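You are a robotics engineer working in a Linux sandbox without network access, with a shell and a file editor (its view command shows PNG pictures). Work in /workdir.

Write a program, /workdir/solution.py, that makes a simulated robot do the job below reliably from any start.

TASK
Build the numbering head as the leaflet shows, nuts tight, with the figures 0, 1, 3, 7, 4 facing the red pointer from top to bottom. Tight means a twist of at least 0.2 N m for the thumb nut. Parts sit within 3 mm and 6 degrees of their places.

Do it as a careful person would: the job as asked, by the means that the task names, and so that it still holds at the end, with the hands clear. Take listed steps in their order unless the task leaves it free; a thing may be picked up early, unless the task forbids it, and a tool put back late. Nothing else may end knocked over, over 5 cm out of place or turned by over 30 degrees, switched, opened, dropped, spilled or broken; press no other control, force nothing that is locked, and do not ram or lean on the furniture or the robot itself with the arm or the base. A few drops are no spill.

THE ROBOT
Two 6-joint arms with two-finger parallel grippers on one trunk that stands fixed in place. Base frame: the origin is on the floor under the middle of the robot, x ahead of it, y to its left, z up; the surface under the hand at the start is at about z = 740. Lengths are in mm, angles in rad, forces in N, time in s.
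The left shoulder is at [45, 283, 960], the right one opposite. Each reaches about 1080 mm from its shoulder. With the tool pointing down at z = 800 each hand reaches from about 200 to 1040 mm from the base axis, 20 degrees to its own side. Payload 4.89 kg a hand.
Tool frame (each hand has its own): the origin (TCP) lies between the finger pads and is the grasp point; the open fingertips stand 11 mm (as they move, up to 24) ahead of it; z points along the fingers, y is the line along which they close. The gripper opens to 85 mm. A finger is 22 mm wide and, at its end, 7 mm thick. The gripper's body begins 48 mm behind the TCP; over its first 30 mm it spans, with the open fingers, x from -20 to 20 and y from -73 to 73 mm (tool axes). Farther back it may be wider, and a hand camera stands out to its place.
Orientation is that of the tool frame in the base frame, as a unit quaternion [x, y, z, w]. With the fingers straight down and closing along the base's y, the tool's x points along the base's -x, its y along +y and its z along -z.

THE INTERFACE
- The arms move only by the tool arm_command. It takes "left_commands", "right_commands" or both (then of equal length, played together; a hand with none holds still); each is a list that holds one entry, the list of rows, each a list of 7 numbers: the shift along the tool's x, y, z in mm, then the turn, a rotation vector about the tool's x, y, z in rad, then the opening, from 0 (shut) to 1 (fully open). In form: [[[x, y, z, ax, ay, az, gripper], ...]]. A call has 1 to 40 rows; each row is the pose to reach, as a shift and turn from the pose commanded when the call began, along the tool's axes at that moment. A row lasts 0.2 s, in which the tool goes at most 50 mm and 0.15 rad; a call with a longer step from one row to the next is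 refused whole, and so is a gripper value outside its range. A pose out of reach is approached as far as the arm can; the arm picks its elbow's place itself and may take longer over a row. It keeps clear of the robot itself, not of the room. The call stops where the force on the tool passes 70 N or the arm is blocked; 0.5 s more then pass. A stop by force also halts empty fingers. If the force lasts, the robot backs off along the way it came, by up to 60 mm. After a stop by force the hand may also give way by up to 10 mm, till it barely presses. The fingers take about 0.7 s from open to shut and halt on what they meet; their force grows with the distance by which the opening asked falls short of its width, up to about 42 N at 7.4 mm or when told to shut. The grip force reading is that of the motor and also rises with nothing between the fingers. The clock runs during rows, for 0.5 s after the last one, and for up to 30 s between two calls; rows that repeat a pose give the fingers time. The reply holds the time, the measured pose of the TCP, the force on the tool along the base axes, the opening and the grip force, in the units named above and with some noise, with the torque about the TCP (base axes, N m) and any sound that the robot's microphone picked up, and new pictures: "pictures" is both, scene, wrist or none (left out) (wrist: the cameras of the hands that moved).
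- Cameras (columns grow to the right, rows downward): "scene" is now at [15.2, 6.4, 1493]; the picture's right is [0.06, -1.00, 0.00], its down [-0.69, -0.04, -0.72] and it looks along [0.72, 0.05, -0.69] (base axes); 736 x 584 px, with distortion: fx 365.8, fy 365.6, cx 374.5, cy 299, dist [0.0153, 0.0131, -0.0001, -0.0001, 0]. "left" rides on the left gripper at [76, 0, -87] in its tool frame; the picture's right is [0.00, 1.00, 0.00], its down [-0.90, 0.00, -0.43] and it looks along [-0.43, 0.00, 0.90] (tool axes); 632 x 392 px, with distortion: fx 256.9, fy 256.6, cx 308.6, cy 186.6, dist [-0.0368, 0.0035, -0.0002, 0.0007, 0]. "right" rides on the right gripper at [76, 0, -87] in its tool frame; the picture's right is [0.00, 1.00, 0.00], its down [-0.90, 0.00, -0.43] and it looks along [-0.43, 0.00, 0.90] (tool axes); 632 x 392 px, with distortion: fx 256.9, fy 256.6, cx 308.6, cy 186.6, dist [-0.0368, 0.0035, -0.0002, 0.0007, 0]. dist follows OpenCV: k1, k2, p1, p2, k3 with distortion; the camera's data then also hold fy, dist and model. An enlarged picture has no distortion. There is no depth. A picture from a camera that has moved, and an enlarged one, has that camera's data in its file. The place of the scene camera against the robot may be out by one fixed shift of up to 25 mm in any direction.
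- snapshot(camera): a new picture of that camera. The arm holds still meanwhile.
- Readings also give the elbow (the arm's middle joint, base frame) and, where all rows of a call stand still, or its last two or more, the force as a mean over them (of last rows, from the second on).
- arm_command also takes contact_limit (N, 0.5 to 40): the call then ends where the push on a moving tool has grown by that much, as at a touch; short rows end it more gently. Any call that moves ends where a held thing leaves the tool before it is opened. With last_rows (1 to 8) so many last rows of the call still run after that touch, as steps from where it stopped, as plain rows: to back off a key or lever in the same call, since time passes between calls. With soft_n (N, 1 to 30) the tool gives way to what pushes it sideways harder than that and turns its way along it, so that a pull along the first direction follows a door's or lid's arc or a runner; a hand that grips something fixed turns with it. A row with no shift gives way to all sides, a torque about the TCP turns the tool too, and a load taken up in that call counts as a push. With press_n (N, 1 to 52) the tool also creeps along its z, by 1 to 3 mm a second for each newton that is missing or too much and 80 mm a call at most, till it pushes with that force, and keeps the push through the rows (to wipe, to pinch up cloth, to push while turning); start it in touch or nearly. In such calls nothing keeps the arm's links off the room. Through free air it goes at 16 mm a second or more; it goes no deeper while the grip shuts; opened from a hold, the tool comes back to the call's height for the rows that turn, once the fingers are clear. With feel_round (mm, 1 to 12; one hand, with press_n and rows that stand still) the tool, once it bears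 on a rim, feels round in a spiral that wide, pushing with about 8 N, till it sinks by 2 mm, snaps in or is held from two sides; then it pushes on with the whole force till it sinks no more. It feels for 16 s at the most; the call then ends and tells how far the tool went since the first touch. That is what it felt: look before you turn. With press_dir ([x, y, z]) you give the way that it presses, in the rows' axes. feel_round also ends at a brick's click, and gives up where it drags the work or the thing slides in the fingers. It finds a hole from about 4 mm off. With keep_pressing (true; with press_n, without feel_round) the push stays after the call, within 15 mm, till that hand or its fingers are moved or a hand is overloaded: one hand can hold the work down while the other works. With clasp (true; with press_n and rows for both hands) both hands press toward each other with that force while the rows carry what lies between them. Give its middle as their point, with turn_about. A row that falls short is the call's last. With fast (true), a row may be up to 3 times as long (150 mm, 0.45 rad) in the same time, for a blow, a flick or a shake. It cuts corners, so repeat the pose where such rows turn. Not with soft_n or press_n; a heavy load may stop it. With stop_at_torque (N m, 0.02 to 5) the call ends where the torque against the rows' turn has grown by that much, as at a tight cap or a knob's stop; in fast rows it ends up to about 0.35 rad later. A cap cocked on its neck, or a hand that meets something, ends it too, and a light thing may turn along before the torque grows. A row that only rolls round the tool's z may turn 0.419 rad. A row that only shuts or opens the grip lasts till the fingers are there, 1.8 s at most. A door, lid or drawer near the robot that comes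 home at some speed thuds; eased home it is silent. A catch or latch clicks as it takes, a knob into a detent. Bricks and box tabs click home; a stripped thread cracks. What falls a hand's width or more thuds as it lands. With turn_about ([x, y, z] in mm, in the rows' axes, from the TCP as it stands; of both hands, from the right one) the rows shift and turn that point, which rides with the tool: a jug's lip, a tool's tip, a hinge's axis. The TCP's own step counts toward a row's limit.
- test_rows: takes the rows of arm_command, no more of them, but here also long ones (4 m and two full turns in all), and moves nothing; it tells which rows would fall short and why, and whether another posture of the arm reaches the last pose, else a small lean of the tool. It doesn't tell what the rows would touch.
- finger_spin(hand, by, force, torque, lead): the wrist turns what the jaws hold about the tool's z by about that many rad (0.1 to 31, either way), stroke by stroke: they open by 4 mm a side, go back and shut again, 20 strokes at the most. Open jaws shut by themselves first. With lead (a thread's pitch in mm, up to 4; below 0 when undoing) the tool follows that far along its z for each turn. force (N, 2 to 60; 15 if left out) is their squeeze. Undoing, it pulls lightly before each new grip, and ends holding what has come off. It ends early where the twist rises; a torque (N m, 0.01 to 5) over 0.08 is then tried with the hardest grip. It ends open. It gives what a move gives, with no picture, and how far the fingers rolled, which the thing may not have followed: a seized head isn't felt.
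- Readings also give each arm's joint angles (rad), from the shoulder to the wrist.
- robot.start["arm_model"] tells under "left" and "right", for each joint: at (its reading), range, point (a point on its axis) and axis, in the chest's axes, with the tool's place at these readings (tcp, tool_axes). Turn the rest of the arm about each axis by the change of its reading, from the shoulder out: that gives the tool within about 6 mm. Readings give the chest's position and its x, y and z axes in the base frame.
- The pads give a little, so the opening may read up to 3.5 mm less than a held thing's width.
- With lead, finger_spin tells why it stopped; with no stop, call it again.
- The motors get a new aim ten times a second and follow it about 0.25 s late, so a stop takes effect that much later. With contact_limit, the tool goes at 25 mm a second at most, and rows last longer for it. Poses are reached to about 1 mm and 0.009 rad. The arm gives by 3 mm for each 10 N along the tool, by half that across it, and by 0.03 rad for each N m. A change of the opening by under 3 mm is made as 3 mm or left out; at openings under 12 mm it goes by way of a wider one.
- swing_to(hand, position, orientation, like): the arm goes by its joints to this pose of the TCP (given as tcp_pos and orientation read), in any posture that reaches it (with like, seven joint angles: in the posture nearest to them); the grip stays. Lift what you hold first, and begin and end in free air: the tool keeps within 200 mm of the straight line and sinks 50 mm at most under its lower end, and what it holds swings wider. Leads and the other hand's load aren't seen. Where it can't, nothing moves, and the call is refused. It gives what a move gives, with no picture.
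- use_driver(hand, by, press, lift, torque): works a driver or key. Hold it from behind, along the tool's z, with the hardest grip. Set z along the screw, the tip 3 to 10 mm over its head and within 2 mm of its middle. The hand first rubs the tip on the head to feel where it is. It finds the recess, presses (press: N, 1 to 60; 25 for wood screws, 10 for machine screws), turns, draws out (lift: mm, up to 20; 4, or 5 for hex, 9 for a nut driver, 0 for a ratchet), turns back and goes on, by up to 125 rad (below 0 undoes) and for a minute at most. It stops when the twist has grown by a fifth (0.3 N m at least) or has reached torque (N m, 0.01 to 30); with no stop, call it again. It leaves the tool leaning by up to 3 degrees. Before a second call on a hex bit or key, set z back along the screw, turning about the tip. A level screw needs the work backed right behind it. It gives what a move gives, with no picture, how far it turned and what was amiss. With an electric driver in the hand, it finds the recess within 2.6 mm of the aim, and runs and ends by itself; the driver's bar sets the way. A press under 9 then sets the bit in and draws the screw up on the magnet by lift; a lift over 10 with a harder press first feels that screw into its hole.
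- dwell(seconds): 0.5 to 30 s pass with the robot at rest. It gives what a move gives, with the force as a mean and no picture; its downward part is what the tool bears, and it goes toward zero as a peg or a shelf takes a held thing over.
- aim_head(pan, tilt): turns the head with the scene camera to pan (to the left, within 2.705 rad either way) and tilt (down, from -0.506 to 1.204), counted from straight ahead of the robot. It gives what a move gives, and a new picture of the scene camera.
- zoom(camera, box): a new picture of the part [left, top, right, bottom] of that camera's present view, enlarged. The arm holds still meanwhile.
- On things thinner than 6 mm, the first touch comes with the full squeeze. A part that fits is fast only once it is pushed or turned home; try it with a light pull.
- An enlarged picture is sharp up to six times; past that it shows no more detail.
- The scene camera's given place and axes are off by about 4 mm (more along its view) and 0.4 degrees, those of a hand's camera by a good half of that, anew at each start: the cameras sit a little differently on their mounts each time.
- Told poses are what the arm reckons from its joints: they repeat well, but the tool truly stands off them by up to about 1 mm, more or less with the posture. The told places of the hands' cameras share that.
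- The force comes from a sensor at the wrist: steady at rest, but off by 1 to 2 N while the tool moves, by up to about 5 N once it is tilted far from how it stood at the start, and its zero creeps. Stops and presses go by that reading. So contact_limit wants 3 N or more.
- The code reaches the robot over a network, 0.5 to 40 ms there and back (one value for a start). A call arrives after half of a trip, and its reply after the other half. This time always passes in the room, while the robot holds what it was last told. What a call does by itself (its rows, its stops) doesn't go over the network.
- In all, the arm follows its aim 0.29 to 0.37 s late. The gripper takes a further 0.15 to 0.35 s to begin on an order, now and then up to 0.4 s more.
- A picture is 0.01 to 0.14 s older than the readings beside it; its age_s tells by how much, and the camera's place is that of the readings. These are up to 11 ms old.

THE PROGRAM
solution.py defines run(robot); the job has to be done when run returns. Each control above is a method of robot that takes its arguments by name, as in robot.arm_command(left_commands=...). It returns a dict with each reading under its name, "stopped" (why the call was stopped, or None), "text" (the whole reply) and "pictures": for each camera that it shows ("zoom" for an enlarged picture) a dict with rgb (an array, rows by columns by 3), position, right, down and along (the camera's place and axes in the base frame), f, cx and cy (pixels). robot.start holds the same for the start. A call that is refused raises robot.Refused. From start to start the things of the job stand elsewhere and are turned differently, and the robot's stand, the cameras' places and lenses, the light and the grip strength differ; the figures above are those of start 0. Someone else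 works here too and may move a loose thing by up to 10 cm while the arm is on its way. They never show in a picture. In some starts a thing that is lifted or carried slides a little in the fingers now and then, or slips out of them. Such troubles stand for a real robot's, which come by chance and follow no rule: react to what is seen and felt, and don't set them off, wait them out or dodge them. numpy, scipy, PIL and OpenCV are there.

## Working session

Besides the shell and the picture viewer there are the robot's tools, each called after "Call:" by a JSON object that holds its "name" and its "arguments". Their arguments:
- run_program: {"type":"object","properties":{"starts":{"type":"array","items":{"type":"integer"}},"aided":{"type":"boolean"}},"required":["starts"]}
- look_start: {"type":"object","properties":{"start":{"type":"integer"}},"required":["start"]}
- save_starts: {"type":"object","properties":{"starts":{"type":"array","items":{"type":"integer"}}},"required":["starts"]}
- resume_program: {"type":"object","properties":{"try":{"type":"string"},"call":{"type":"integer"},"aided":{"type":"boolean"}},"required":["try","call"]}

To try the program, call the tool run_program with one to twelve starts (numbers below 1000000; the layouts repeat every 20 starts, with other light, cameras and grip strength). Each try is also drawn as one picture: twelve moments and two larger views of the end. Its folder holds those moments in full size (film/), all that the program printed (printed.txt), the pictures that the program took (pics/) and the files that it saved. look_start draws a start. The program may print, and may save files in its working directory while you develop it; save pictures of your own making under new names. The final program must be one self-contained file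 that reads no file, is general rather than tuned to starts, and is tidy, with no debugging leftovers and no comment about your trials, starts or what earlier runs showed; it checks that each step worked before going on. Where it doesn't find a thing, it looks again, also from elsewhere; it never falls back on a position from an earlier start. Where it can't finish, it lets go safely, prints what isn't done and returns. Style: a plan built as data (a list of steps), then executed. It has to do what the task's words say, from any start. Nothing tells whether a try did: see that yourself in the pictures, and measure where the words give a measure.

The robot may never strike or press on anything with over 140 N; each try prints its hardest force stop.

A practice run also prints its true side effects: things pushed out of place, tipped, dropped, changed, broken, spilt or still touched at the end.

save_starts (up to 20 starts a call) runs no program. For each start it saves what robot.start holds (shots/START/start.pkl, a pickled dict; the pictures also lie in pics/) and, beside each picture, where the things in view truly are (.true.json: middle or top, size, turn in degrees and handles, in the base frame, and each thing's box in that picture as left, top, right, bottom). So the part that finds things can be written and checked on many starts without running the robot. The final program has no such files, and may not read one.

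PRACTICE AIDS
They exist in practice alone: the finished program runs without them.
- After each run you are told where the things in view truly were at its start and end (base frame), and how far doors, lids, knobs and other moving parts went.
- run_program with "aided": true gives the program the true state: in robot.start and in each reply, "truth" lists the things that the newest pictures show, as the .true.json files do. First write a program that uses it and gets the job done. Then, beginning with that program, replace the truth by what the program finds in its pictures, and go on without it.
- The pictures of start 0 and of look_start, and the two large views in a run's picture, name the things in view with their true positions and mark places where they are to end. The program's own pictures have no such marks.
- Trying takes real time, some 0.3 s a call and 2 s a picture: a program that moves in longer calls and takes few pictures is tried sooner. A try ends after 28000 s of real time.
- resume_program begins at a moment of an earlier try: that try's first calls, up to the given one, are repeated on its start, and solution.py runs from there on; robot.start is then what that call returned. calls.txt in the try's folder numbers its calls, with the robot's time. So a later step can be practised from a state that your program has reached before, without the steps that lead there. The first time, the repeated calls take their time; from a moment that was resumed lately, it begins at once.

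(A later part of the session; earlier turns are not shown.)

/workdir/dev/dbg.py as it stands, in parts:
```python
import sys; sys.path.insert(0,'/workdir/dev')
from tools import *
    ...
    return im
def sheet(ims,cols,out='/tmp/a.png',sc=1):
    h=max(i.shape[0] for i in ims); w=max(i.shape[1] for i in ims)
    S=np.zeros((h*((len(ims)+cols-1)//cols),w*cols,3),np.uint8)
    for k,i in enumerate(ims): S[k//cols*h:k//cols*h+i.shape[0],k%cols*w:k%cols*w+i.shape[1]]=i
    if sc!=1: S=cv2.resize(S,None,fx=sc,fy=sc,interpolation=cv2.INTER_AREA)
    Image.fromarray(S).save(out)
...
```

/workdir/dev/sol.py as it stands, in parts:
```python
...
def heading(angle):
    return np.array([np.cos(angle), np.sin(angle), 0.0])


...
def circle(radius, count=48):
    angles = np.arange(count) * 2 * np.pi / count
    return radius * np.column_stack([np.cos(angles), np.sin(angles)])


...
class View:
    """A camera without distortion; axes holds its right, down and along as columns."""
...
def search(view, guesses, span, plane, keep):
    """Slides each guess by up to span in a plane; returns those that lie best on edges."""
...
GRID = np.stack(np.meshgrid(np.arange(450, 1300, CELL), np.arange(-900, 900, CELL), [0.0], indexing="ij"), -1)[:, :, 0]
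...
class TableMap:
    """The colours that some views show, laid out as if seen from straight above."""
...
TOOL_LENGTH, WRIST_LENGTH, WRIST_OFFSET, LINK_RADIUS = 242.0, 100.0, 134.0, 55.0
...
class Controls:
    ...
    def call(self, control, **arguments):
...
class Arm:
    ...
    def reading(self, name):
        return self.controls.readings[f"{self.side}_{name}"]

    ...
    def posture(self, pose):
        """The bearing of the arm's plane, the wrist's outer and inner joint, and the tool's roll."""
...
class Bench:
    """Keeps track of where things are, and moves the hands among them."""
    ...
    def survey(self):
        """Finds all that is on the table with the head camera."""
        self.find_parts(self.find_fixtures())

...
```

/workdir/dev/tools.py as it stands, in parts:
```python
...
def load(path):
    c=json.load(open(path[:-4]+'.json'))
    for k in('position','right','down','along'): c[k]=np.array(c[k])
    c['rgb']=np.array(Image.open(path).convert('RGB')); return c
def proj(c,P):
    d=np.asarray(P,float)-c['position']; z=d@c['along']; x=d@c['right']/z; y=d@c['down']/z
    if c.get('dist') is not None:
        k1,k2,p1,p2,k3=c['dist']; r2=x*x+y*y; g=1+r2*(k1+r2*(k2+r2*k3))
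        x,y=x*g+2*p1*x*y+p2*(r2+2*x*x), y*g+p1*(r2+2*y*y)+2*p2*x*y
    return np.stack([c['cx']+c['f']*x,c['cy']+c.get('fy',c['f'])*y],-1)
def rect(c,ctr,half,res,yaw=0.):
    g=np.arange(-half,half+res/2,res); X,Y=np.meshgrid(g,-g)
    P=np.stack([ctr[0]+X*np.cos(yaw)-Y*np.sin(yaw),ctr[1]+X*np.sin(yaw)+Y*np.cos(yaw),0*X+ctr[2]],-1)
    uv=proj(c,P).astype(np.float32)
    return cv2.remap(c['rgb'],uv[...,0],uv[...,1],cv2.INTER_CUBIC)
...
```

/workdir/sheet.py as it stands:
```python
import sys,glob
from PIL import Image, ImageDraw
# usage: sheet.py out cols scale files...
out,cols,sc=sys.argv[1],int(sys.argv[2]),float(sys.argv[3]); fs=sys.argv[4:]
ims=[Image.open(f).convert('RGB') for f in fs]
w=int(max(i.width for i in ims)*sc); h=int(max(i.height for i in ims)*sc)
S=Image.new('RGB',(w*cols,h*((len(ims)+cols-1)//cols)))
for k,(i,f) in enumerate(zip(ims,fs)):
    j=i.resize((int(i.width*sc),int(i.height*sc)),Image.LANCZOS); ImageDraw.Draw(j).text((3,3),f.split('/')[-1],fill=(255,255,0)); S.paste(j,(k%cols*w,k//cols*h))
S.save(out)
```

```bash
cd /workdir; grep -nE "TROUBLE|stopped|STEP|grasp" runs/014_start24/log.txt | cut -c1-200 | sed -n 14,50p; grep survey runs/014_start24/log.txt | head -1 | cut -c1-200
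```

```text
47:68 t135 grasp right [ 846.97 -243.42  776.3     0.      0.  ] 44 True
55:81 t152 STEP put on the disc with figure 7
56:81 t152 grasp left [747.32 492.56 765.53  -0.74  -0.63] 64.80 True
59:85 t165 grasp left [746.05 498.64 765.53  -1.41   0.63] 64.80 True
60:86 t169 stopped arm_command stopped in row 11 (left hand): the arm was blocked (forearm on somethi
61:86 t169 TROUBLE the left arm was stopped: stopped in row 11 (left hand): the arm was blocked (forearm on something outside); the commanded pose is now the measured one
69:100 t191 grasp left [747.46 492.51 765.53  -0.74  -0.63] 64.80 True
72:103 t202 grasp left [746.14 498.79 765.53  -1.41   0.63] 64.80 True
73:104 t205 stopped arm_command stopped in row 11 (left hand): the arm was blocked (forearm on somethi
74:104 t205 TROUBLE the left arm was stopped: stopped in row 11 (left hand): the arm was blocked (forearm on something outside); the commanded pose is now the measured one
82:117 t226 grasp left [747.31 492.5  765.53  -0.74  -0.63] 64.80 True
85:120 t236 grasp left [745.92 498.92 765.53  -1.41   0.63] 64.80 True
86:121 t240 stopped arm_command stopped in row 11 (left hand): the arm was blocked (forearm on somethi
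87:121 t240 TROUBLE the left arm was stopped: stopped in row 11 (left hand): the arm was blocked (forearm on something outside); the commanded pose is now the measured one
95:134 t260 grasp left [746.95 491.63 765.53  -0.89  -0.63] 64.80 True
98:137 t271 grasp left [746.19 498.7  765.53  -1.41   0.63] 64.80 True
99:138 t275 stopped arm_command stopped in row 11 (left hand): the arm was blocked (forearm on somethi
100:138 t275 TROUBLE the left arm was stopped: stopped in row 11 (left hand): the arm was blocked (forearm on something outside); the commanded pose is now the measured one
101:139 t276 stopped arm_command stopped in row 3 (left hand): the arm was blocked; the commanded pose 
102:139 t276 TROUBLE the left arm was stopped: stopped in row 3 (left hand): the arm was blocked; the commanded pose is now the measured one
110:152 t296 grasp left [746.89 491.67 765.53  -0.88  -0.63] 64.80 True
113:155 t307 grasp left [745.94 498.9  765.53  -1.41   0.63] 64.80 True
114:156 t310 stopped arm_command stopped in row 11 (left hand): the arm was blocked (forearm on somethi
115:156 t310 TROUBLE the left arm was stopped: stopped in row 11 (left hand): the arm was blocked (forearm on something outside); the commanded pose is now the measured one
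116:157 t311 stopped arm_command stopped in row 3 (left hand): the arm was blocked; the commanded pose 
117:157 t311 TROUBLE the left arm was stopped: stopped in row 3 (left hand): the arm was blocked; the commanded pose is now the measured one
25 t50 survey base[790.36  -7.26 749.38] y19.7 a[-0.3  0.3] leaflet[1060.79   90.83  872.16] y-1.4 a[-50.8   1.3] board[ 910.43 -243.84  744.  ] y0.6 a[0. 0.] disc[890.45 512.64 746.5 ] y-0.3 a[0. 0.]
```

View /workdir/runs/014_start24/film.png

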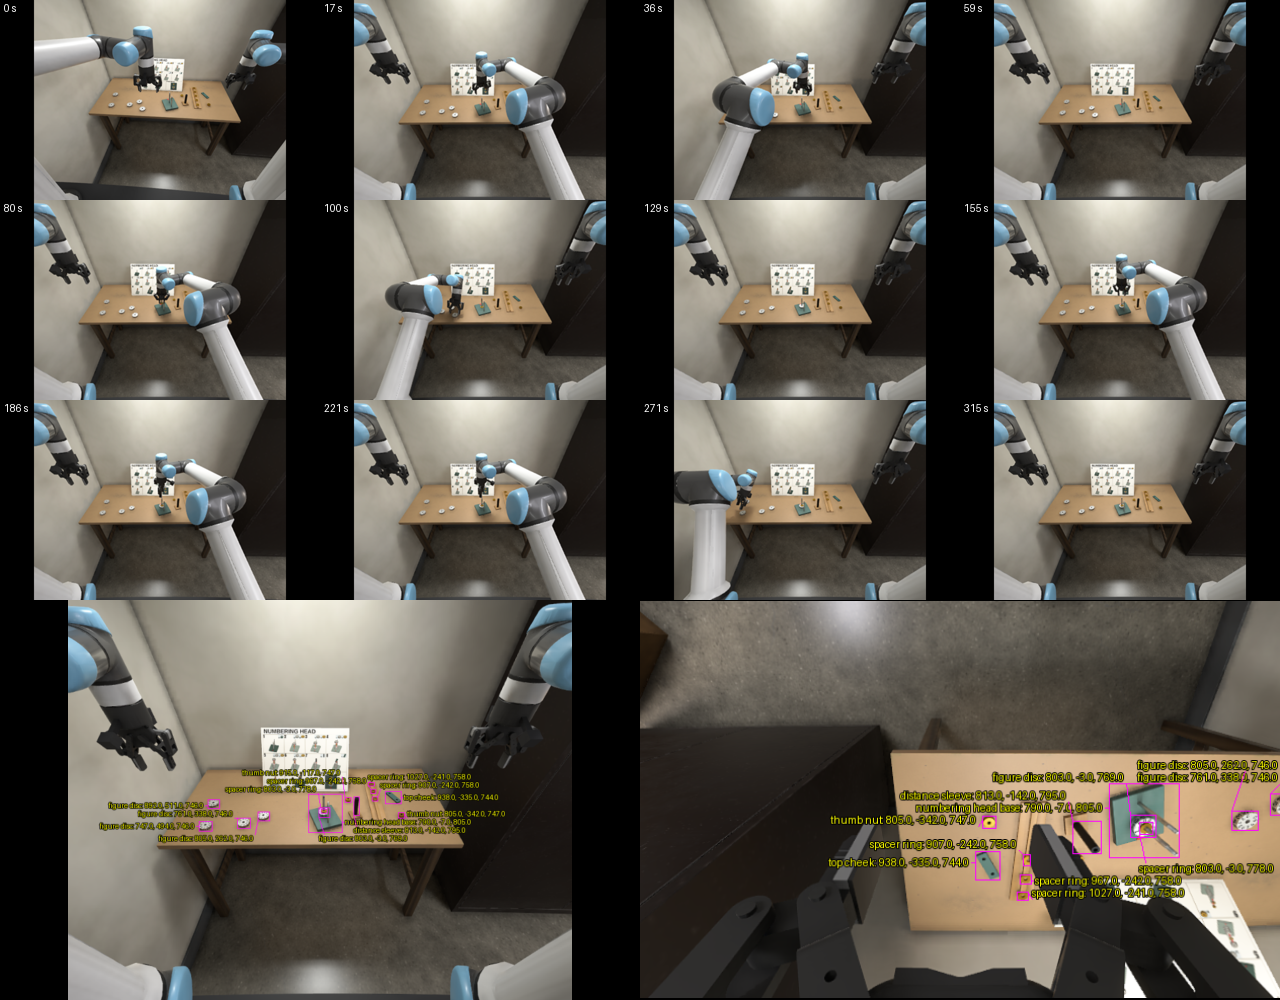

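```bash
cd /workdir && cat > /tmp/t.py <<'EOF'
import sys; sys.path.insert(0,'/workdir/dev')
from dbg import *
import glob
ims=[]
for n in range(20):
    p=sorted(glob.glob('/workdir/shots/%d/pics/*scene.png'%n))[0]
    c=load(p); im=c['rgb'].copy()
    im=np.clip(255*(im/255.)**0.7,0,255).astype(np.uint8)
    for y in (600,700,800,900,1000):
        for s in (1,-1):
            P=np.array([[x,s*y,0] for x in np.linspace(300,1400,23)]); 
            for q in proj(c,P): cv2.circle(im,(int(q[0]),int(q[1])),2,(255,0,0) if y==800 else (0,255,255),-1)
    cv2.putText(im,str(n),(5,140),0,1.2,(255,255,0),2)
    ims.append(im[100:540])
sheet(ims[:10],3,'/tmp/a.png',0.7); sheet(ims[10:],3,'/tmp/b.png',0.7)
EOF
python3 /tmp/t.py
```

```text
(no output)
```

View /tmp/a.png

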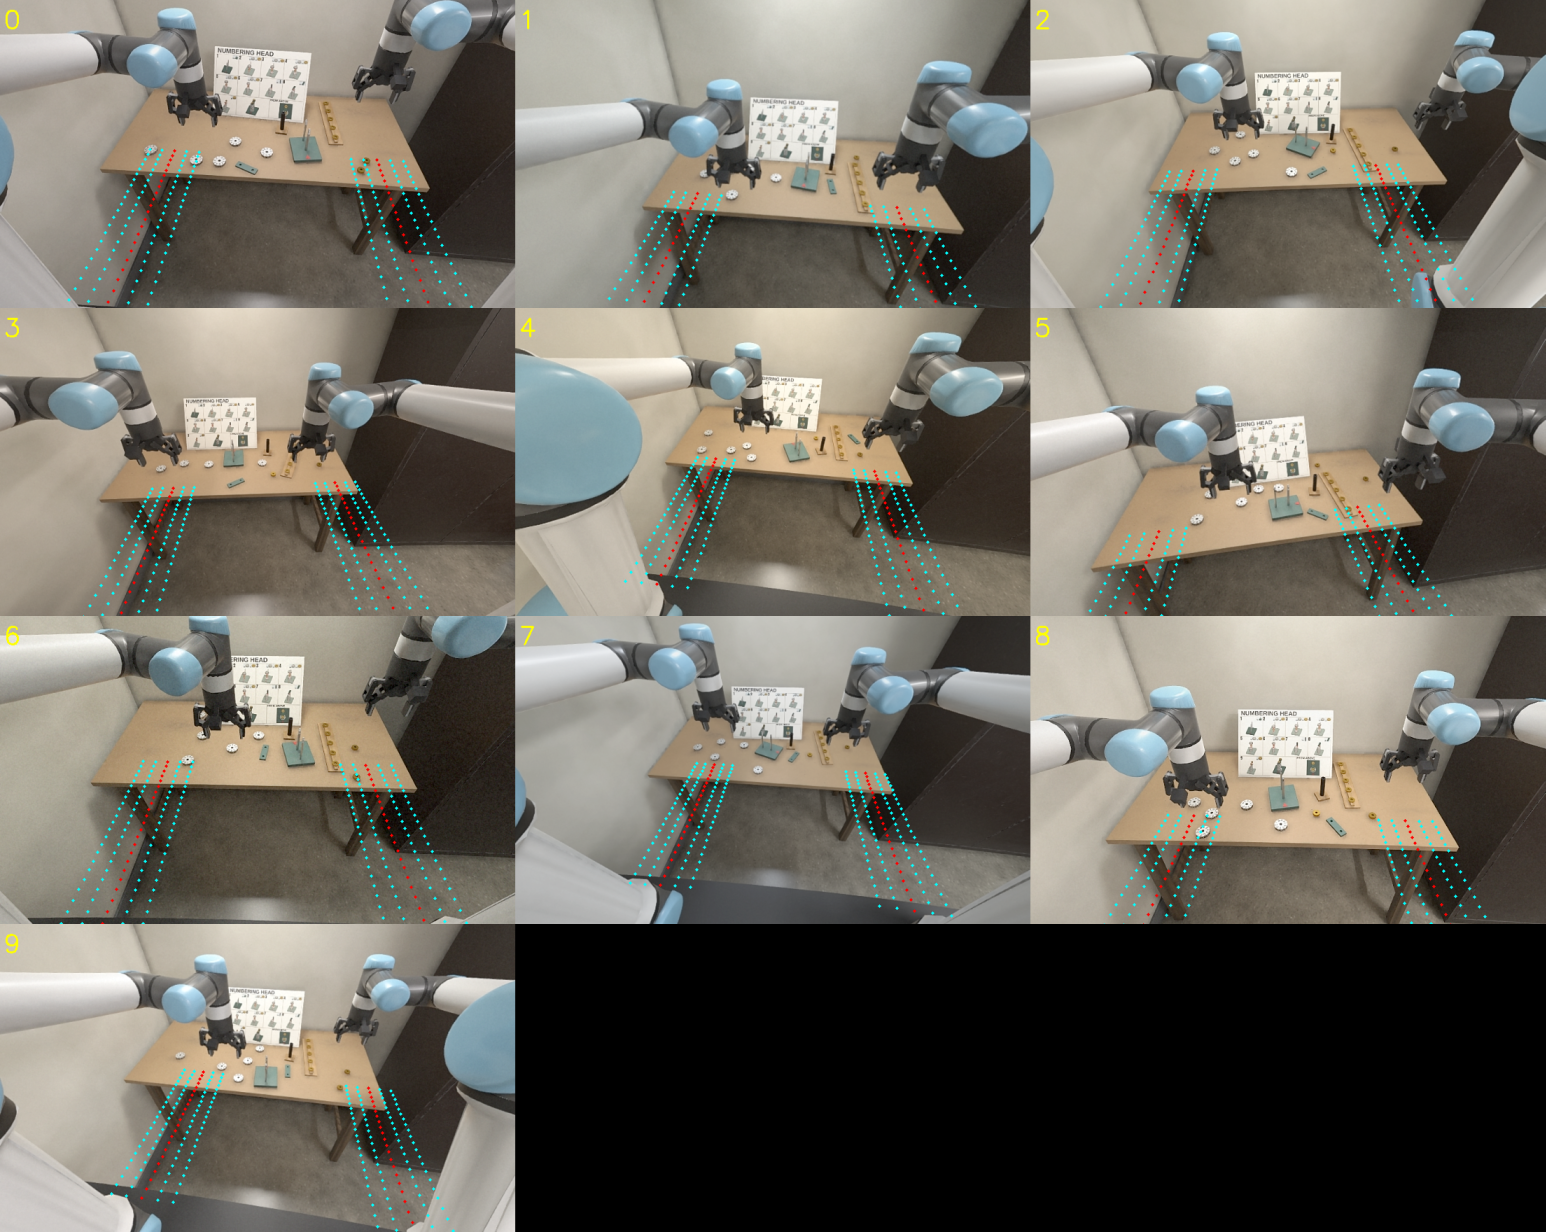

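View /tmp/b.png

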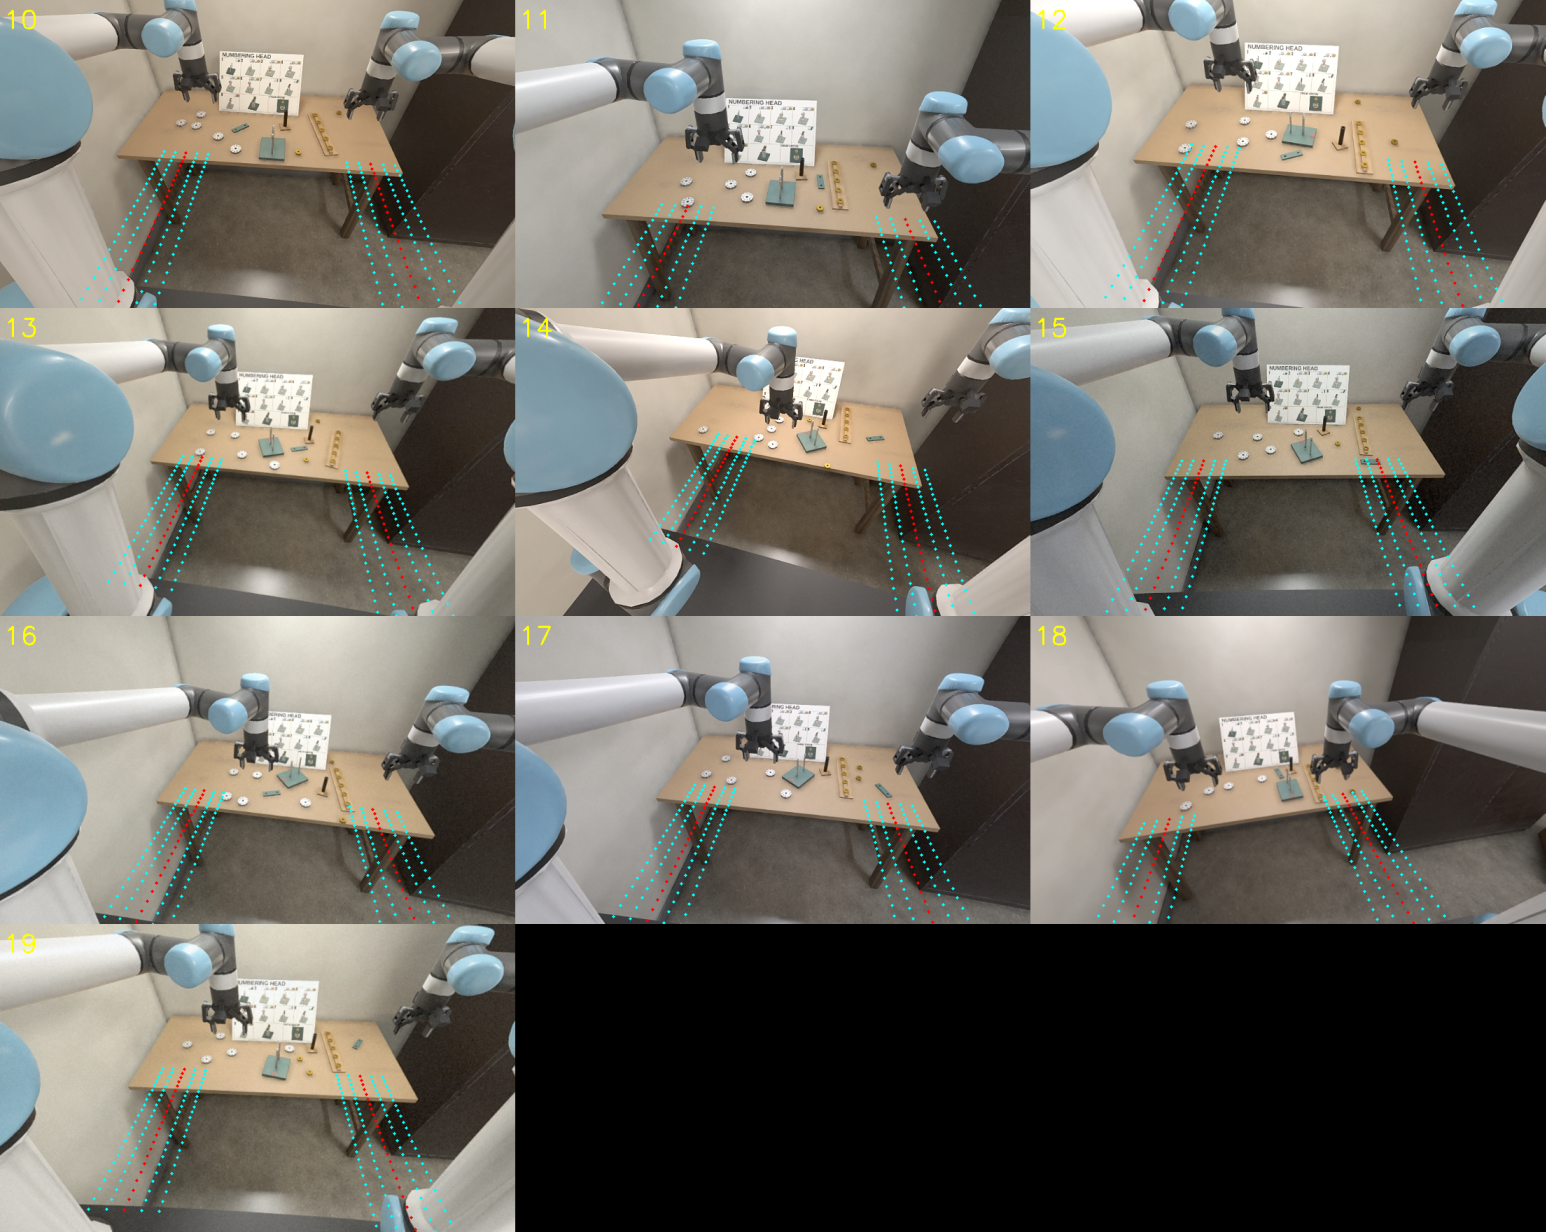

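```bash
cd /workdir && cat dev/t6.py | head -30; cat > /tmp/t.py <<'EOF'
import sys; sys.path.insert(0,'/workdir/dev')
from dbg import *
import glob
ims=[]
for n in (3,5,6,7,14,15,18):
    pics,tr=pickle.load(open('/workdir/runs/009_start%d/survey.pkl'%n,'rb'))
    tm=TableMap([View(p) for p in pics[1:]])
    P=GRID[tm.table][:,:2].astype(np.float32)
    (c,sz,a)=cv2.minAreaRect(P); box=cv2.boxPoints((c,(sz[0]+20,sz[1]+20),a)); print(n,np.round(c),np.round(np.array(sz)+20),round(a,1),box.round().tolist())
    a=np.radians((a+45)%90-45)
    p=dict(pics[0]); 
    for k in('position','right','down','along'): p[k]=np.array(p[k])
    im=rect(p,[c[0],c[1],0],1000,4,a); im=np.clip(255*(im/255.)**0.6,0,255).astype(np.uint8)
    L=max(sz)/2+10
    for s in (1,-1):
        for e,col in ((0,(255,0,0)),(100,(0,255,255)),(200,(0,255,255))): im[int((1000-s*(L+e))/4),::3]=col
    ims.append(im[:,:330])
sheet(ims,4)
EOF
python3 /tmp/t.py
```

```text
import sys,time; sys.path.insert(0,'dev')
from dbg import *
ims=[]
SH={3:[-7.7,-6.7,-18.6],5:[-5.6,-14.6,-21.8],6:[8.6,-2.8,-13.5],7:[-2.3,-9.1,-20.4],14:[-17.8,2.2,-10.3],15:[-15.6,9.8,-16.3],18:[-.8,-6,-15]}
for s in SH:
    pics,tr=pickle.load(open(f'runs/009_start{s}/survey.pkl','rb')); t0=time.time()
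    vs=[View(p,eye=p['position']+SH[s]) for p in pics[1:]]
    m=TableMap(vs); L=m.leaflet()
    c=load(f'runs/009_start{s}/pics/003_scene.png'); w=View(c,eye=c['position']+SH[s])
    print(s,'leaflet',L.centre.round(),np.degrees(L.yaw).round(1))
    m.hide(L.corners())
    T=[t for t in tr[0] if 'base' in t['name']][0]; B=standing(BASE,T['centre'],yaw=np.radians(T['yaw']-90))
    P=[p for p,e in m.parts(B)]; out=[]
    for p in P:
        T=min(tr[0],key=lambda t:norm(p.centre[:2]-t['centre'][:2])+100*(t['name']!=p.shape.name)); out.append('%s %.0f'%(p.shape.name.split()[1],norm(p.centre[:2]-T['centre'][:2])))
    print('  ',len(P),sorted(out),round(time.time()-t0,1))
    ims.append(overlay(w,P+[B,L],2)[300:800,200:1300])
sheet(ims,2,sc=.6)
3 [943. 110.] [1232.  588.] 89.6 [[645.0, -504.0], [1233.0, -508.0], [1241.0, 724.0], [653.0, 728.0]]
5 [894. -38.] [ 590. 1239.] 0.4 [[595.0, 579.0], [603.0, -660.0], [1193.0, -656.0], [1185.0, 583.0]]
6 [876.  53.] [1218.  560.] 90.0 [[596.0, -556.0], [1156.0, -556.0], [1156.0, 662.0], [596.0, 662.0]]
7 [888. 114.] [1235.  590.] 89.6 [[589.0, -501.0], [1179.0, -505.0], [1187.0, 730.0], [597.0, 734.0]]
14 [892. 150.] [1220.  576.] 89.4 [[597.0, -457.0], [1173.0, -463.0], [1186.0, 757.0], [610.0, 763.0]]
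15 [905. -62.] [1220.  562.] 90.0 [[624.0, -672.0], [1186.0, -672.0], [1186.0, 548.0], [624.0, 548.0]]
18 [930. -46.] [1224.  579.] 89.8 [[639.0, -657.0], [1218.0, -659.0], [1222.0, 565.0], [643.0, 567.0]]
```

View /tmp/a.png

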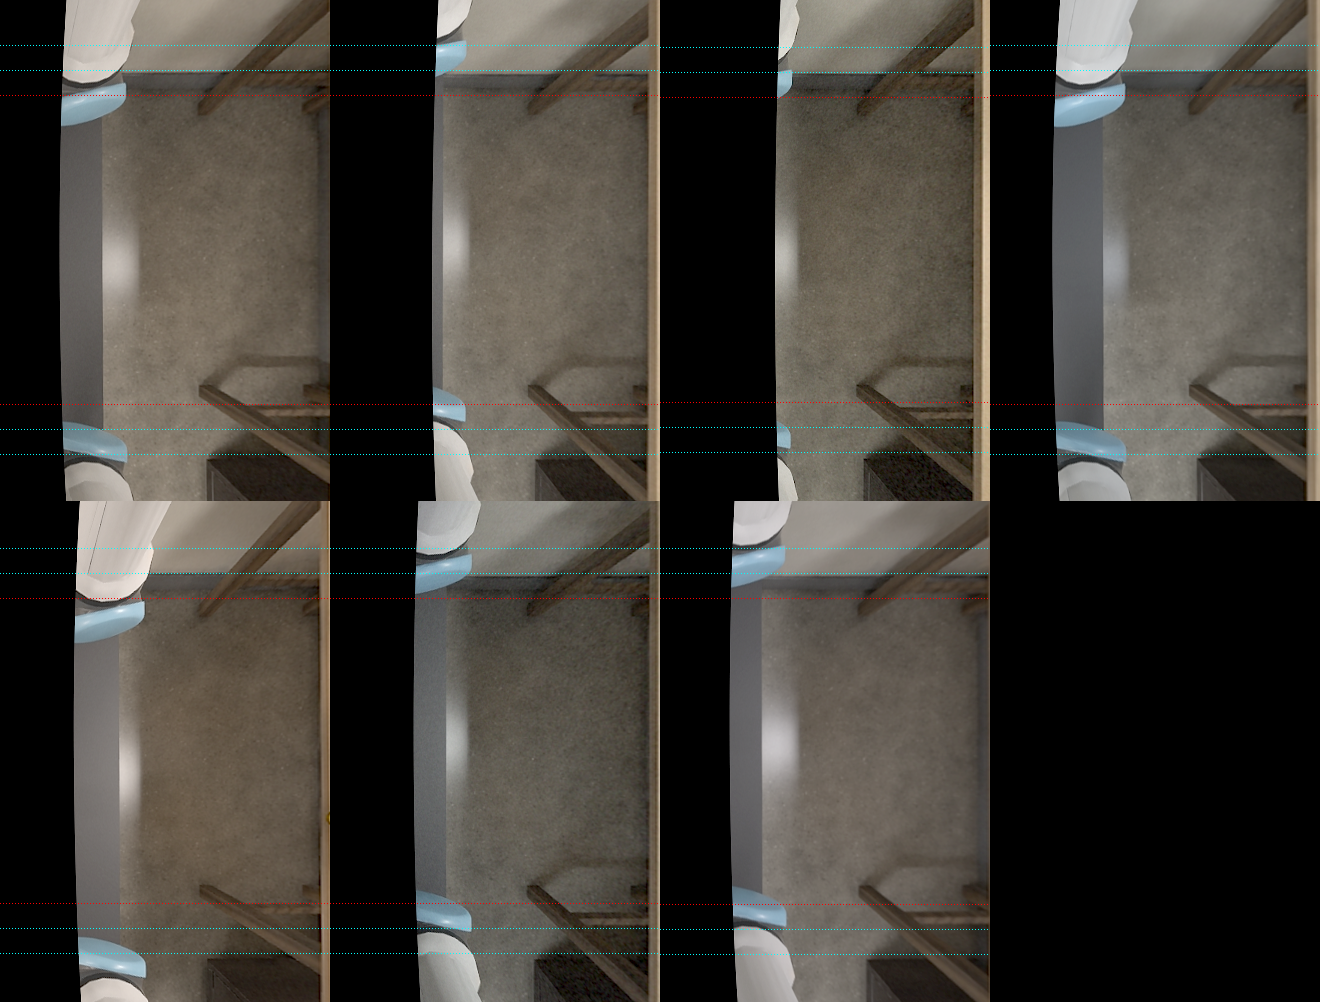

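```bash
cd /workdir && cat > dev/brief.py <<'EOF'
import sys,re,glob
for d in sys.argv[1:]:
    print('==',d); cur=None; out=[]
    for l in open(d+'/log.txt'):
        w=l.split()
        if len(w)<3: continue
        k=w[2]; n=lambda: [float(x) for x in re.findall(r'-?\d+\.\d*',l.split(k,1)[1])]
        if k=='STEP': out.append('\n%s %s %s:'%(w[0],w[1],' '.join(w[3:]).replace('put on the ','').replace('figure ','')[:14]))
        elif k=='grasp': g=n(); last='%s(%.1f,%.2f)%s'%(w[3][0].upper(),g[3],g[4],'' if w[-1]=='True' else '*')
        elif k=='part': out.append('p%s'%w[-1][1:])
        elif k=='plain': out.append('ANY')
        elif k=='grip': g=n(); out.append('%s g%.1f f%.0f'%(last if 'last' in dir() else '',g[3],g[6]))
        elif k=='held':
            a=re.findall(r'\[([^\]]*)\]',l); c1,a1,c0,a0=[[float(x) for x in s.split()] for s in a]; q=re.search(r'\] (\d\.\d+) ',l).group(1)
            out.append('h%s d%.1f/%.1f/%.0f'%(q[1:],c1[0]-c0[0],c1[2]-c0[2],a1[0]-a0[0]))
        elif k=='lowered': g=n(); out.append('drop%.0f'%g[3])
        elif k=='felt': out.append('FELT%.0f'%n()[2])
        elif k=='seat':
            a=re.findall(r'\[([^\]]*)\]',l); c1,a1,c0,a0=[[float(x) for x in s.split()] for s in a]; q=re.search(r'\] (\d\.\d+) ',l).group(1); y=[float(x) for x in re.findall(r' y(-?\d+\.\d)',l)]
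            out.append('s%s z%.1f'%(q[1:],c1[2]-c0[2])+(' y%.1f'%((y[0]-y[1]+18)%36-18) if 'disc' in l else ''))
        elif k=='base': 
            if float(w[-1])<0.65: out.append('b%s'%w[-1][1:])
        elif k=='TROUBLE': out.append('<<%s %s>>'%(w[0],' '.join(w[3:])[:60]))
        elif k=='SOUND': out.append('SOUND')
        elif k=='rest': out.append('REST')
        elif k=='spin': out.append('spin%s'%re.search(r'rolled: (\d+)',l).group(1))
    print(' '.join(out))
EOF
python3 dev/brief.py runs/014_start21 runs/014_start22 runs/014_start26; grep -h " read " runs/014*/log.txt | awk '{print $4,$5,$6}' | sort -n | head -5;  grep -h " read " runs/014*/log.txt | awk '{print $6}' | sort -n | head -3
```

```text
== runs/014_start21

0 t0 find the base : 
26 t53 bring the base:  g10.0 f0  g10.0 f0 
43 t91 ring under 4: p.94 p.91 R(-0.0,0.00) g26.0 f0 h.76 d-0.3/0.2/1 drop46 s.71 z2.3 R(-0.0,0.00) g24.0 f-0 drop2 s.70 z0.9 
72 t138 disc with 4: p.95 p.94 R(0.2,0.63) g46.8 f0 h.92 d-0.0/0.1/0 drop3 s.78 z0.9 y0.3 
90 t171 ring under 7: p.94 p.90 R(-0.0,0.00) g26.0 f1 h.76 d-0.2/0.4/0 drop28 s.70 z1.7 
108 t197 disc with 7: p.94 p.94 R(0.1,0.63) g46.8 f1 h.91 d-0.0/-0.1/0 drop1 s.74 z1.1 y0.2 
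126 t227 ring under 3: p.92 p.87 R(-0.0,0.00) g26.0 f0 h.75 d-0.1/0.5/1 drop10 s.73 z1.5 
144 t253 disc with 3: p.89 p.92 L(0.2,0.16) g46.8 f1 h.88 d-0.1/0.2/0 drop0 s.74 z0.1 y-0.2 
164 t289 ring under 1: p.90 p.85 R(-0.0,0.00) g26.0 f-0 h.73 d-0.3/0.5/1 drop6 s.71 z1.5 
184 t322 disc with 1: p.92 p.90 L(0.0,0.00) g46.8 f1 h.81 d0.2/-0.0/0 drop0 s.76 z0.3 y0.5 
203 t355 ring under 0: p.89 p.85 R(-0.0,0.00) g26.0 f2 h.77 d-0.2/0.4/1 drop6 s.76 z0.9 
223 t388 disc with 0: p.92 p.89 L(-0.7,0.00) g46.8 f1 h.91 d0.3/-0.2/0 drop0 s.83 z0.0 y0.4 
243 t423 sleeve: p.93 p.91 R(0.0,0.16) g18.0 f0 h.70 d0.3/-0.5/0 drop89 FELT9 s.63 z0.4 
264 t467 top cheek: p.78 p.75 p.76 R(0.1,0.31) g26.0 f1 h.73 d-0.2/0.2/0 drop0 s.72 z0.3 
284 t490 rear nut: p.73 p.69 R(-0.0,0.31) g25.6 f0 h.67 d-1.6/2.4/2 drop6 h.66 d1.5/-1.9/-1 drop1 b.64 s.71 z0.9 
309 t521 tighten the re: s.76 z7.3 spin16 spin16 spin5 s.76 z0.0 
319 t699 front nut: p.74 p.68 R(-0.3,0.31) g25.6 f0 h.73 d-0.9/0.9/1 drop6 h.73 d-0.3/0.2/0 drop6 FELT-1 s.80 z0.4 
345 t737 tighten the fr: s.80 z7.4 spin16 spin16 spin6 s.81 z-0.1 
355 t913 take the hands:
== runs/014_start22

0 t0 find the base : 
25 t52 bring the base: 
25 t52 ring under 4: p.91 p.90 R(0.1,0.00) g25.9 f1 h.73 d-0.4/0.6/1 drop46 s.68 z0.3 
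43 t85 disc with 4: p.91 p.91 R(1.0,0.63) g46.7 f-2 h.90 d-0.1/0.4/-0 drop82 FELT2 s.78 z0.2 y0.3 
62 t127 ring under 7: p.90 p.90 R(0.1,0.00) g25.9 f1 h.73 d-0.6/0.5/1 drop28 s.68 z0.0 
80 t154 disc with 7: p.93 p.89 R(1.9,0.63) g46.7 f-2 h.88 d0.2/-0.1/-0 drop-0 s.73 z-0.1 y-0.4 
99 t188 ring under 3: p.92 p.88 R(0.1,0.00) g25.9 f0 h.73 d-0.3/0.2/0 drop10 s.68 z-0.1 
117 t214 disc with 3: p.90 p.90 R(-0.2,0.16) g46.7 f-0 h.87 d-0.2/-0.0/-0 drop1 s.74 z0.2 y-0.4 
135 t242 ring under 1: p.87 p.85 R(0.1,0.00) g25.9 f1 h.73 d-0.6/0.2/1 drop6 s.69 z-0.2 
154 t270 disc with 1: p.87 p.91 L(0.4,0.16) g46.7 f0 h.86 d0.1/-0.1/0 drop30 FELT2 s.80 z0.2 y-0.3 
174 t309 ring under 0: p.88 p.84 R(0.1,0.00) g25.9 f1 h.72 d0.1/0.4/1 drop7 s.75 z-0.4 
194 t341 disc with 0: p.89 p.86 L(-1.6,-0.31) g46.7 f2 h.82 d0.1/0.1/-0 drop1 s.73 z0.2 y0.1 
214 t378 sleeve: p.91 p.85 R(-0.0,0.00) g17.9 f1 h.69 d-0.3/-0.2/-0 drop87 FELT7 s.63 z-1.0 
236 t420 top cheek: p.78 p.74 R(-1.1,0.00) g25.9 f-0 h.75 d-0.1/0.1/-0 drop-0 s.64 z-1.4 
254 t444 rear nut: p.86 p.83 R(-2.1,0.00) g24.0 f0 h.59 d-0.3/-0.2/1 drop6 h.62 d-0.1/0.0/0 drop4 FELT-1 s.77 z-0.6 
282 t484 tighten the re: s.75 z6.2 spin16 spin16 spin5 s.74 z-1.3 
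292 t661 front nut: p.84 p.78 R(-0.3,0.00) g23.7 f0 h.65 d-0.3/1.8/0 drop5 h.64 d0.0/-0.1/0 drop5 FELT-1 s.77 z-0.8 
319 t697 tighten the fr: s.80 z5.7 spin16 spin16 spin6 s.78 z-1.4 
329 t871 take the hands:
== runs/014_start26

0 t0 find the base : 
27 t53 bring the base: 
27 t53 ring under 4: p.94 p.91 R(0.0,0.00) g25.8 f-1 b.62 h.76 d-0.3/0.4/0 drop46 s.70 z0.4 
45 t85 disc with 4: p.92 p.98 L(-0.1,-0.63) g46.7 f-1 h.95 d0.1/0.4/-1 drop1 s.80 z0.9 y0.0 
64 t123 ring under 7: p.93 p.87 R(0.0,0.00) g25.8 f1 h.76 d-0.2/0.4/0 drop29 s.70 z-0.6 
84 t155 disc with 7: p.92 p.90 R(1.5,0.16) g46.7 f-0 h.88 d0.1/-0.2/0 drop19 s.76 z-0.1 y0.3 
103 t187 ring under 3: p.90 p.86 R(0.0,0.00) g25.8 f1 h.75 d-0.2/0.1/0 drop10 s.68 z-0.3 
121 t212 disc with 3: p.86 p.90 L(0.1,0.16) g46.7 f0 h.85 d-0.3/0.1/-0 drop1 s.77 z0.5 y0.0 
141 t247 ring under 1: p.89 p.85 R(0.0,0.00) g25.8 f0 h.76 d-0.1/0.1/0 drop8 s.73 z0.2 
161 t280 disc with 1: p.93 p.93 R(0.3,0.16) g46.7 f-0 h.89 d-0.2/0.0/0 drop-0 s.80 z-0.0 y0.1 
180 t309 ring under 0: p.88 p.84 R(0.0,0.00) g25.8 f-0 h.75 d-0.3/0.4/0 drop8 s.79 z-0.2 
199 t336 disc with 0: p.89 p.92 L(-0.9,0.31)* g46.7 f0 REST p.87 p.85 L(-1.5,-0.16) g46.7 f-0 h.75 d-0.1/0.1/-0 drop0 s.69 z0.6 y0.2 
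233 t393 sleeve: p.91 p.89 R(-0.0,0.00) g17.9 f1 h.73 d-0.4/0.5/0 drop87 FELT7 s.44 z-0.5 
254 t437 top cheek: p.82 p.73 R(-0.2,0.00) g25.8 f0 h.69 d-0.1/-0.2/0 drop-1 s.69 z-0.6 
272 t459 rear nut: p.86 p.82 R(0.2,0.00) g24.7 f1 h.67 d-0.6/0.6/0 drop-1 s.82 z-0.6 
290 t482 tighten the re: s.82 z5.9 spin16 spin16 spin5 s.82 z-1.5 
300 t654 front nut: p.84 p.77 R(0.0,0.00) g25.5 f1 h.68 d0.6/-0.1/0 drop-1 s.79 z-0.9 
318 t677 tighten the fr: s.79 z6.0 spin16 spin16 spin5 s.72 z-1.5 
328 t849 take the hands:
0.6911488 0.23568597 0.40335763
0.7155429 0.25271732 0.3688575
0.720333 0.27408078 0.4059109
0.7209245 0.271095 0.3652379
0.7290204 0.27154243 0.3830527
0.29791236
0.29954976
0.31581208
```

```bash
cd /workdir && grep -h -A14 -E "STEP put on the (rear|front) nut" runs/014_start2[126]/log.txt | grep -E "held|lowered|felt|over" | cut -c1-150; grep -h -B3 -E "felt" runs/014_start2[12]/log.txt | grep -E "felt|lowered" | cut -c1-110; f=$(grep -h "seat sleeve" runs/014_start26/log.txt | cut -d' ' -f1); g=$(grep -h "held nut" runs/014_start21/log.txt | cut -d' ' -f1); python3 sheet.py /tmp/a.png 3 0.7 runs/014_start26/fit_${f}_seat.jpg runs/014_start26/fit_037_base.jpg $(for i in $g; do echo runs/014_start21/fit_${i}_held.jpg; done)
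```

```text
295 t508 held nut[ 3.8  -0.39 21.07] y-179.9 a[-15.9   0.4] 0.67 nut[ 5.37  0.   18.65] y-179.9 a[-17.5   0.4]
297 t511 over [-0.32  0.35 12.51]
298 t512 lowered 868.31 [0.18 0.55 5.71] [0.5, 0.1, 1.1]
302 t514 held nut[ 5.27 -0.33 19.14] y-179.8 a[-16.5   0.2] 0.66 nut[ 3.8  -0.39 21.07] y-179.9 a[-15.9   0.4]
304 t517 over [ 0.25  0.29 12.26]
330 t718 held nut[ 4.34 -0.3  20.67] y164.5 a[-16.8  -0.5] 0.73 nut[ 5.24  0.   19.73] y164.4 a[-17.7  -0.4]
332 t721 over [-0.27  0.25 12.47]
333 t722 lowered 868.77 [0.13 0.25 6.17] [0.5, 0.5, 1.2]
337 t725 held nut[ 4.08 -0.31 20.9 ] y164.6 a[-16.4  -0.5] 0.73 nut[ 4.34 -0.3  20.67] y164.5 a[-16.8  -0.5]
339 t727 over [-0.42  0.7  12.31]
266 t464 held nut[-0.71  0.03 19.87] y59.8 a[0.7 0.1] 0.59 nut[-0.43  0.   20.1 ] y59.8 a[0.  0.2]
268 t467 over [ 0.74  0.33 12.62]
269 t468 lowered 868.22 [0.74 0.33 5.62] [-0.5, 0.2, 0.2]
273 t471 held nut[-0.8   0.06 19.9 ] y59.8 a[0.8 0.1] 0.62 nut[-0.71  0.03 19.87] y59.8 a[0.7 0.1]
275 t473 over [ 0.39  0.3  11.89]
303 t677 held nut[ 0.28  0.02 20.69] y165.2 a[0.1 0.3] 0.65 nut[ 0.63  0.   18.94] y165.2 a[-0.2  0.3]
305 t679 over [ 0.11 -0.89 13.21]
306 t681 lowered 867.91 [-0.09 -0.49  5.31] [-0.4, -0.1, 1.2]
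310 t683 held nut[ 0.32  0.01 20.61] y165.2 a[0.1 0.3] 0.64 nut[ 0.28  0.02 20.69] y165.2 a[0.1 0.3]
312 t686 over [ 0.16 -0.06 13.19]
283 t476 held nut[-0.8   0.02 20.  ] y-164.5 a[ 0.7 -0. ] 0.67 nut[-0.24  0.   19.41] y-164.5 a[ 0.2 -0.1]
285 t478 over [ 0.16 -0.58 11.79]
286 t480 lowered 861.29 [-0.04 -0.28 -1.31] [-2.3, 0.1, 2.3]
311 t670 held nut[ 0.82  0.08 19.39] y179.5 a[ 0.6 -0.1] 0.68 nut[ 0.2  0.  19.5] y179.5 a[ 0.3 -0.1]
313 t673 over [-0.12  0.19 12.92]
314 t675 lowered 861.82 [ 0.38  0.09 -0.78] [-0.2, -0.5, 0.7]
259 t452 lowered 846.79 [ 0.3   0.25 88.79] [0.7, -0.4, 1.3]
260 t464 felt [ 0.4  -0.75  8.59] None
340 t729 lowered 868.31 [-0.42  0.4   5.71] [0.4, 0.6, 1.3]
341 t735 felt [ 1.98 -0.9  -0.59] stopped in row 1 (right hand): it sank and bears again, or is held from two 
57 t111 lowered 844.86 [ 0.27  0.44 81.86] [1.2, 0.2, -2.6]
58 t124 felt [0.47 0.34 1.66] None
169 t300 lowered 847.50 [ 0.4   0.23 30.5 ] [-0.3, -0.7, 1.5]
170 t305 felt [-0.9   0.03  1.6 ] stopped in row 1 (left hand): it sank and bears again, or is held from two s
230 t406 lowered 844.73 [ 0.21  0.1  86.73] [0.4, 0.1, 1.0]
231 t416 felt [ 0.91 -0.4   6.93] None
276 t475 lowered 866.29 [-0.51 -0.    3.69] [-0.4, -0.5, 0.2]
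277 t480 felt [-0.81 -0.5  -1.01] stopped in row 1 (right hand): it sank and bears again, or is held from two 
313 t687 lowered 867.89 [-0.04 -0.16  5.29] [0.1, 0.4, 0.5]
314 t694 felt [ 0.56  0.94 -1.21] stopped in row 1 (right hand): it sank and bears again, or is held from two 
```

View /tmp/a.png

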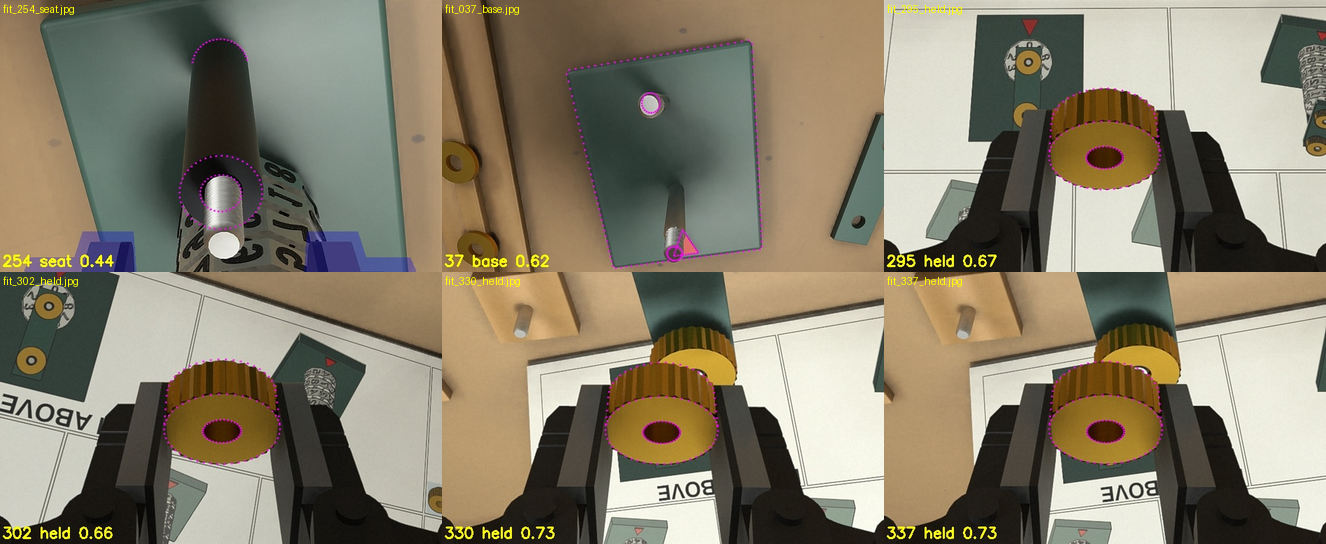

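```bash
cd /workdir && (cat dev/sol.py; cat <<'EOF'

def run(robot):
    import pickle
    first = pickle.load(open('/workdir/shots/4/start.pkl', 'rb'))
    class R:
        start = first
        Refused = robot.Refused
        def __getattr__(self, n): return getattr(robot, n)
    b = Bench(R()); b.controls.call('dwell', seconds=0.5)
    arm = b.arms[0]; swing, outer, inner, _ = arm.posture(arm.pose)
    print(arm.pose, 'forearm', inner + WRIST_OFFSET * heading(swing + np.pi / 2), 'swing', swing, arm.reading('elbow'), arm.reading('joint angles'))
    b.controls.call('aim_head', pan=0.5, tilt=0.5)
EOF
) > solution.py; grep "head shift" runs/014_start24/log.txt; sed -n 86,90p runs/014_start24/calls.txt; ls runs/014_start24/pics | head -60 | tr '\n' ' '
```

```text
20 t45 head shift [-16.68  -4.75 -12.49]
86 169.0 s arm_command
87 173.4 s arm_command
88 173.4 s zoom
89 173.4 s zoom
90 173.5 s zoom
000_left.json 000_left.png 000_right.json 000_right.png 000_scene.json 000_scene.png 004_scene.json 004_scene.png 005_zoom.json 005_zoom.png 006_zoom.json 006_zoom.png 007_zoom.json 007_zoom.png 008_zoom.json 008_zoom.png 011_zoom.json 011_zoom.png 013_zoom.json 013_zoom.png 016_zoom.json 016_zoom.png 021_zoom.json 021_zoom.png 023_zoom.json 023_zoom.png 026_zoom.json 026_zoom.png 029_zoom.json 029_zoom.png 030_zoom.json 030_zoom.png 031_zoom.json 031_zoom.png 032_zoom.json 032_zoom.png 036_zoom.json 036_zoom.png 039_zoom.json 039_zoom.png 045_zoom.json 045_zoom.png 046_zoom.json 046_zoom.png 053_zoom.json 053_zoom.png 054_zoom.json 054_zoom.png 060_zoom.json 060_zoom.png 063_zoom.json 063_zoom.png 069_zoom.json 069_zoom.png 070_zoom.json 070_zoom.png 078_zoom.json 078_zoom.png 079_zoom.json 079_zoom.png 
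```

Call:
{"name": "resume_program", "arguments": {"try": "014_start24", "call": 86}}

```text
start 24: the program ran to its end; ended at 171 s after 2 calls; force stops 0; side effects: none; picture: runs/015_start24/film.png
truly, at the start (base frame, mm): numbering head base middle [790.0, -7.0, 805.0], turned 110.0 degrees; spacer ring middle [787.0, -244.0, 758.0], turned -89.0 degrees; figure disc middle [747.0, 494.0, 746.0], turned -117.0 degrees; spacer ring middle [847.0, -243.0, 758.0], turned -89.0 degrees; figure disc middle [761.0, 338.0, 746.0], turned -179.0 degrees; spacer ring middle [907.0, -242.0, 758.0], turned -89.0 degrees; figure disc middle [718.0, 219.0, 746.0], turned -121.0 degrees; spacer ring middle [967.0, -242.0, 758.0], turned -89.0 degrees; figure disc middle [892.0, 511.0, 746.0], turned -24.0 degrees; spacer ring middle [1027.0, -241.0, 758.0], turned -89.0 degrees; figure disc middle [805.0, 262.0, 746.0], turned -135.0 degrees; distance sleeve middle [813.0, -142.0, 795.0], turned -75.0 degrees; top cheek middle [938.0, -335.0, 744.0], turned -62.0 degrees; thumb nut middle [915.0, -117.0, 747.0], turned -91.0 degrees; thumb nut middle [805.0, -342.0, 747.0], turned -10.0 degrees; spacer board middle [907.0, -242.0, 748.0], turned -89.0 degrees
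truly, at the end (base frame, mm): numbering head base middle [790.0, -7.0, 805.0], turned 110.0 degrees; spacer ring middle [803.0, -3.0, 760.0], turned -84.0 degrees; figure disc middle [747.0, 494.0, 746.0], turned -117.0 degrees; spacer ring middle [803.0, -3.0, 778.0], turned -89.0 degrees; figure disc middle [761.0, 338.0, 746.0], turned -179.0 degrees; spacer ring middle [907.0, -242.0, 758.0], turned -89.0 degrees; figure disc middle [803.0, -3.0, 769.0], turned -35.0 degrees; spacer ring middle [967.0, -242.0, 758.0], turned -89.0 degrees; figure disc middle [892.0, 511.0, 746.0], turned -24.0 degrees; spacer ring middle [1027.0, -241.0, 758.0], turned -89.0 degrees; figure disc middle [805.0, 262.0, 746.0], turned -135.0 degrees; distance sleeve middle [813.0, -142.0, 795.0], turned -75.0 degrees; top cheek middle [938.0, -335.0, 744.0], turned -62.0 degrees; thumb nut middle [915.0, -117.0, 747.0], turned -91.0 degrees; thumb nut middle [805.0, -342.0, 747.0], turned -10.0 degrees
[746.6  476.9  794.9   -1.26   0.33] forearm [ 579.24  636.4  1027.01] swing 0.395103174506596 [312.1, 517.1, 1288.0] [-0.394, 0.688, 0.0, 1.613, 2.274, 1.244, -1.663]
```

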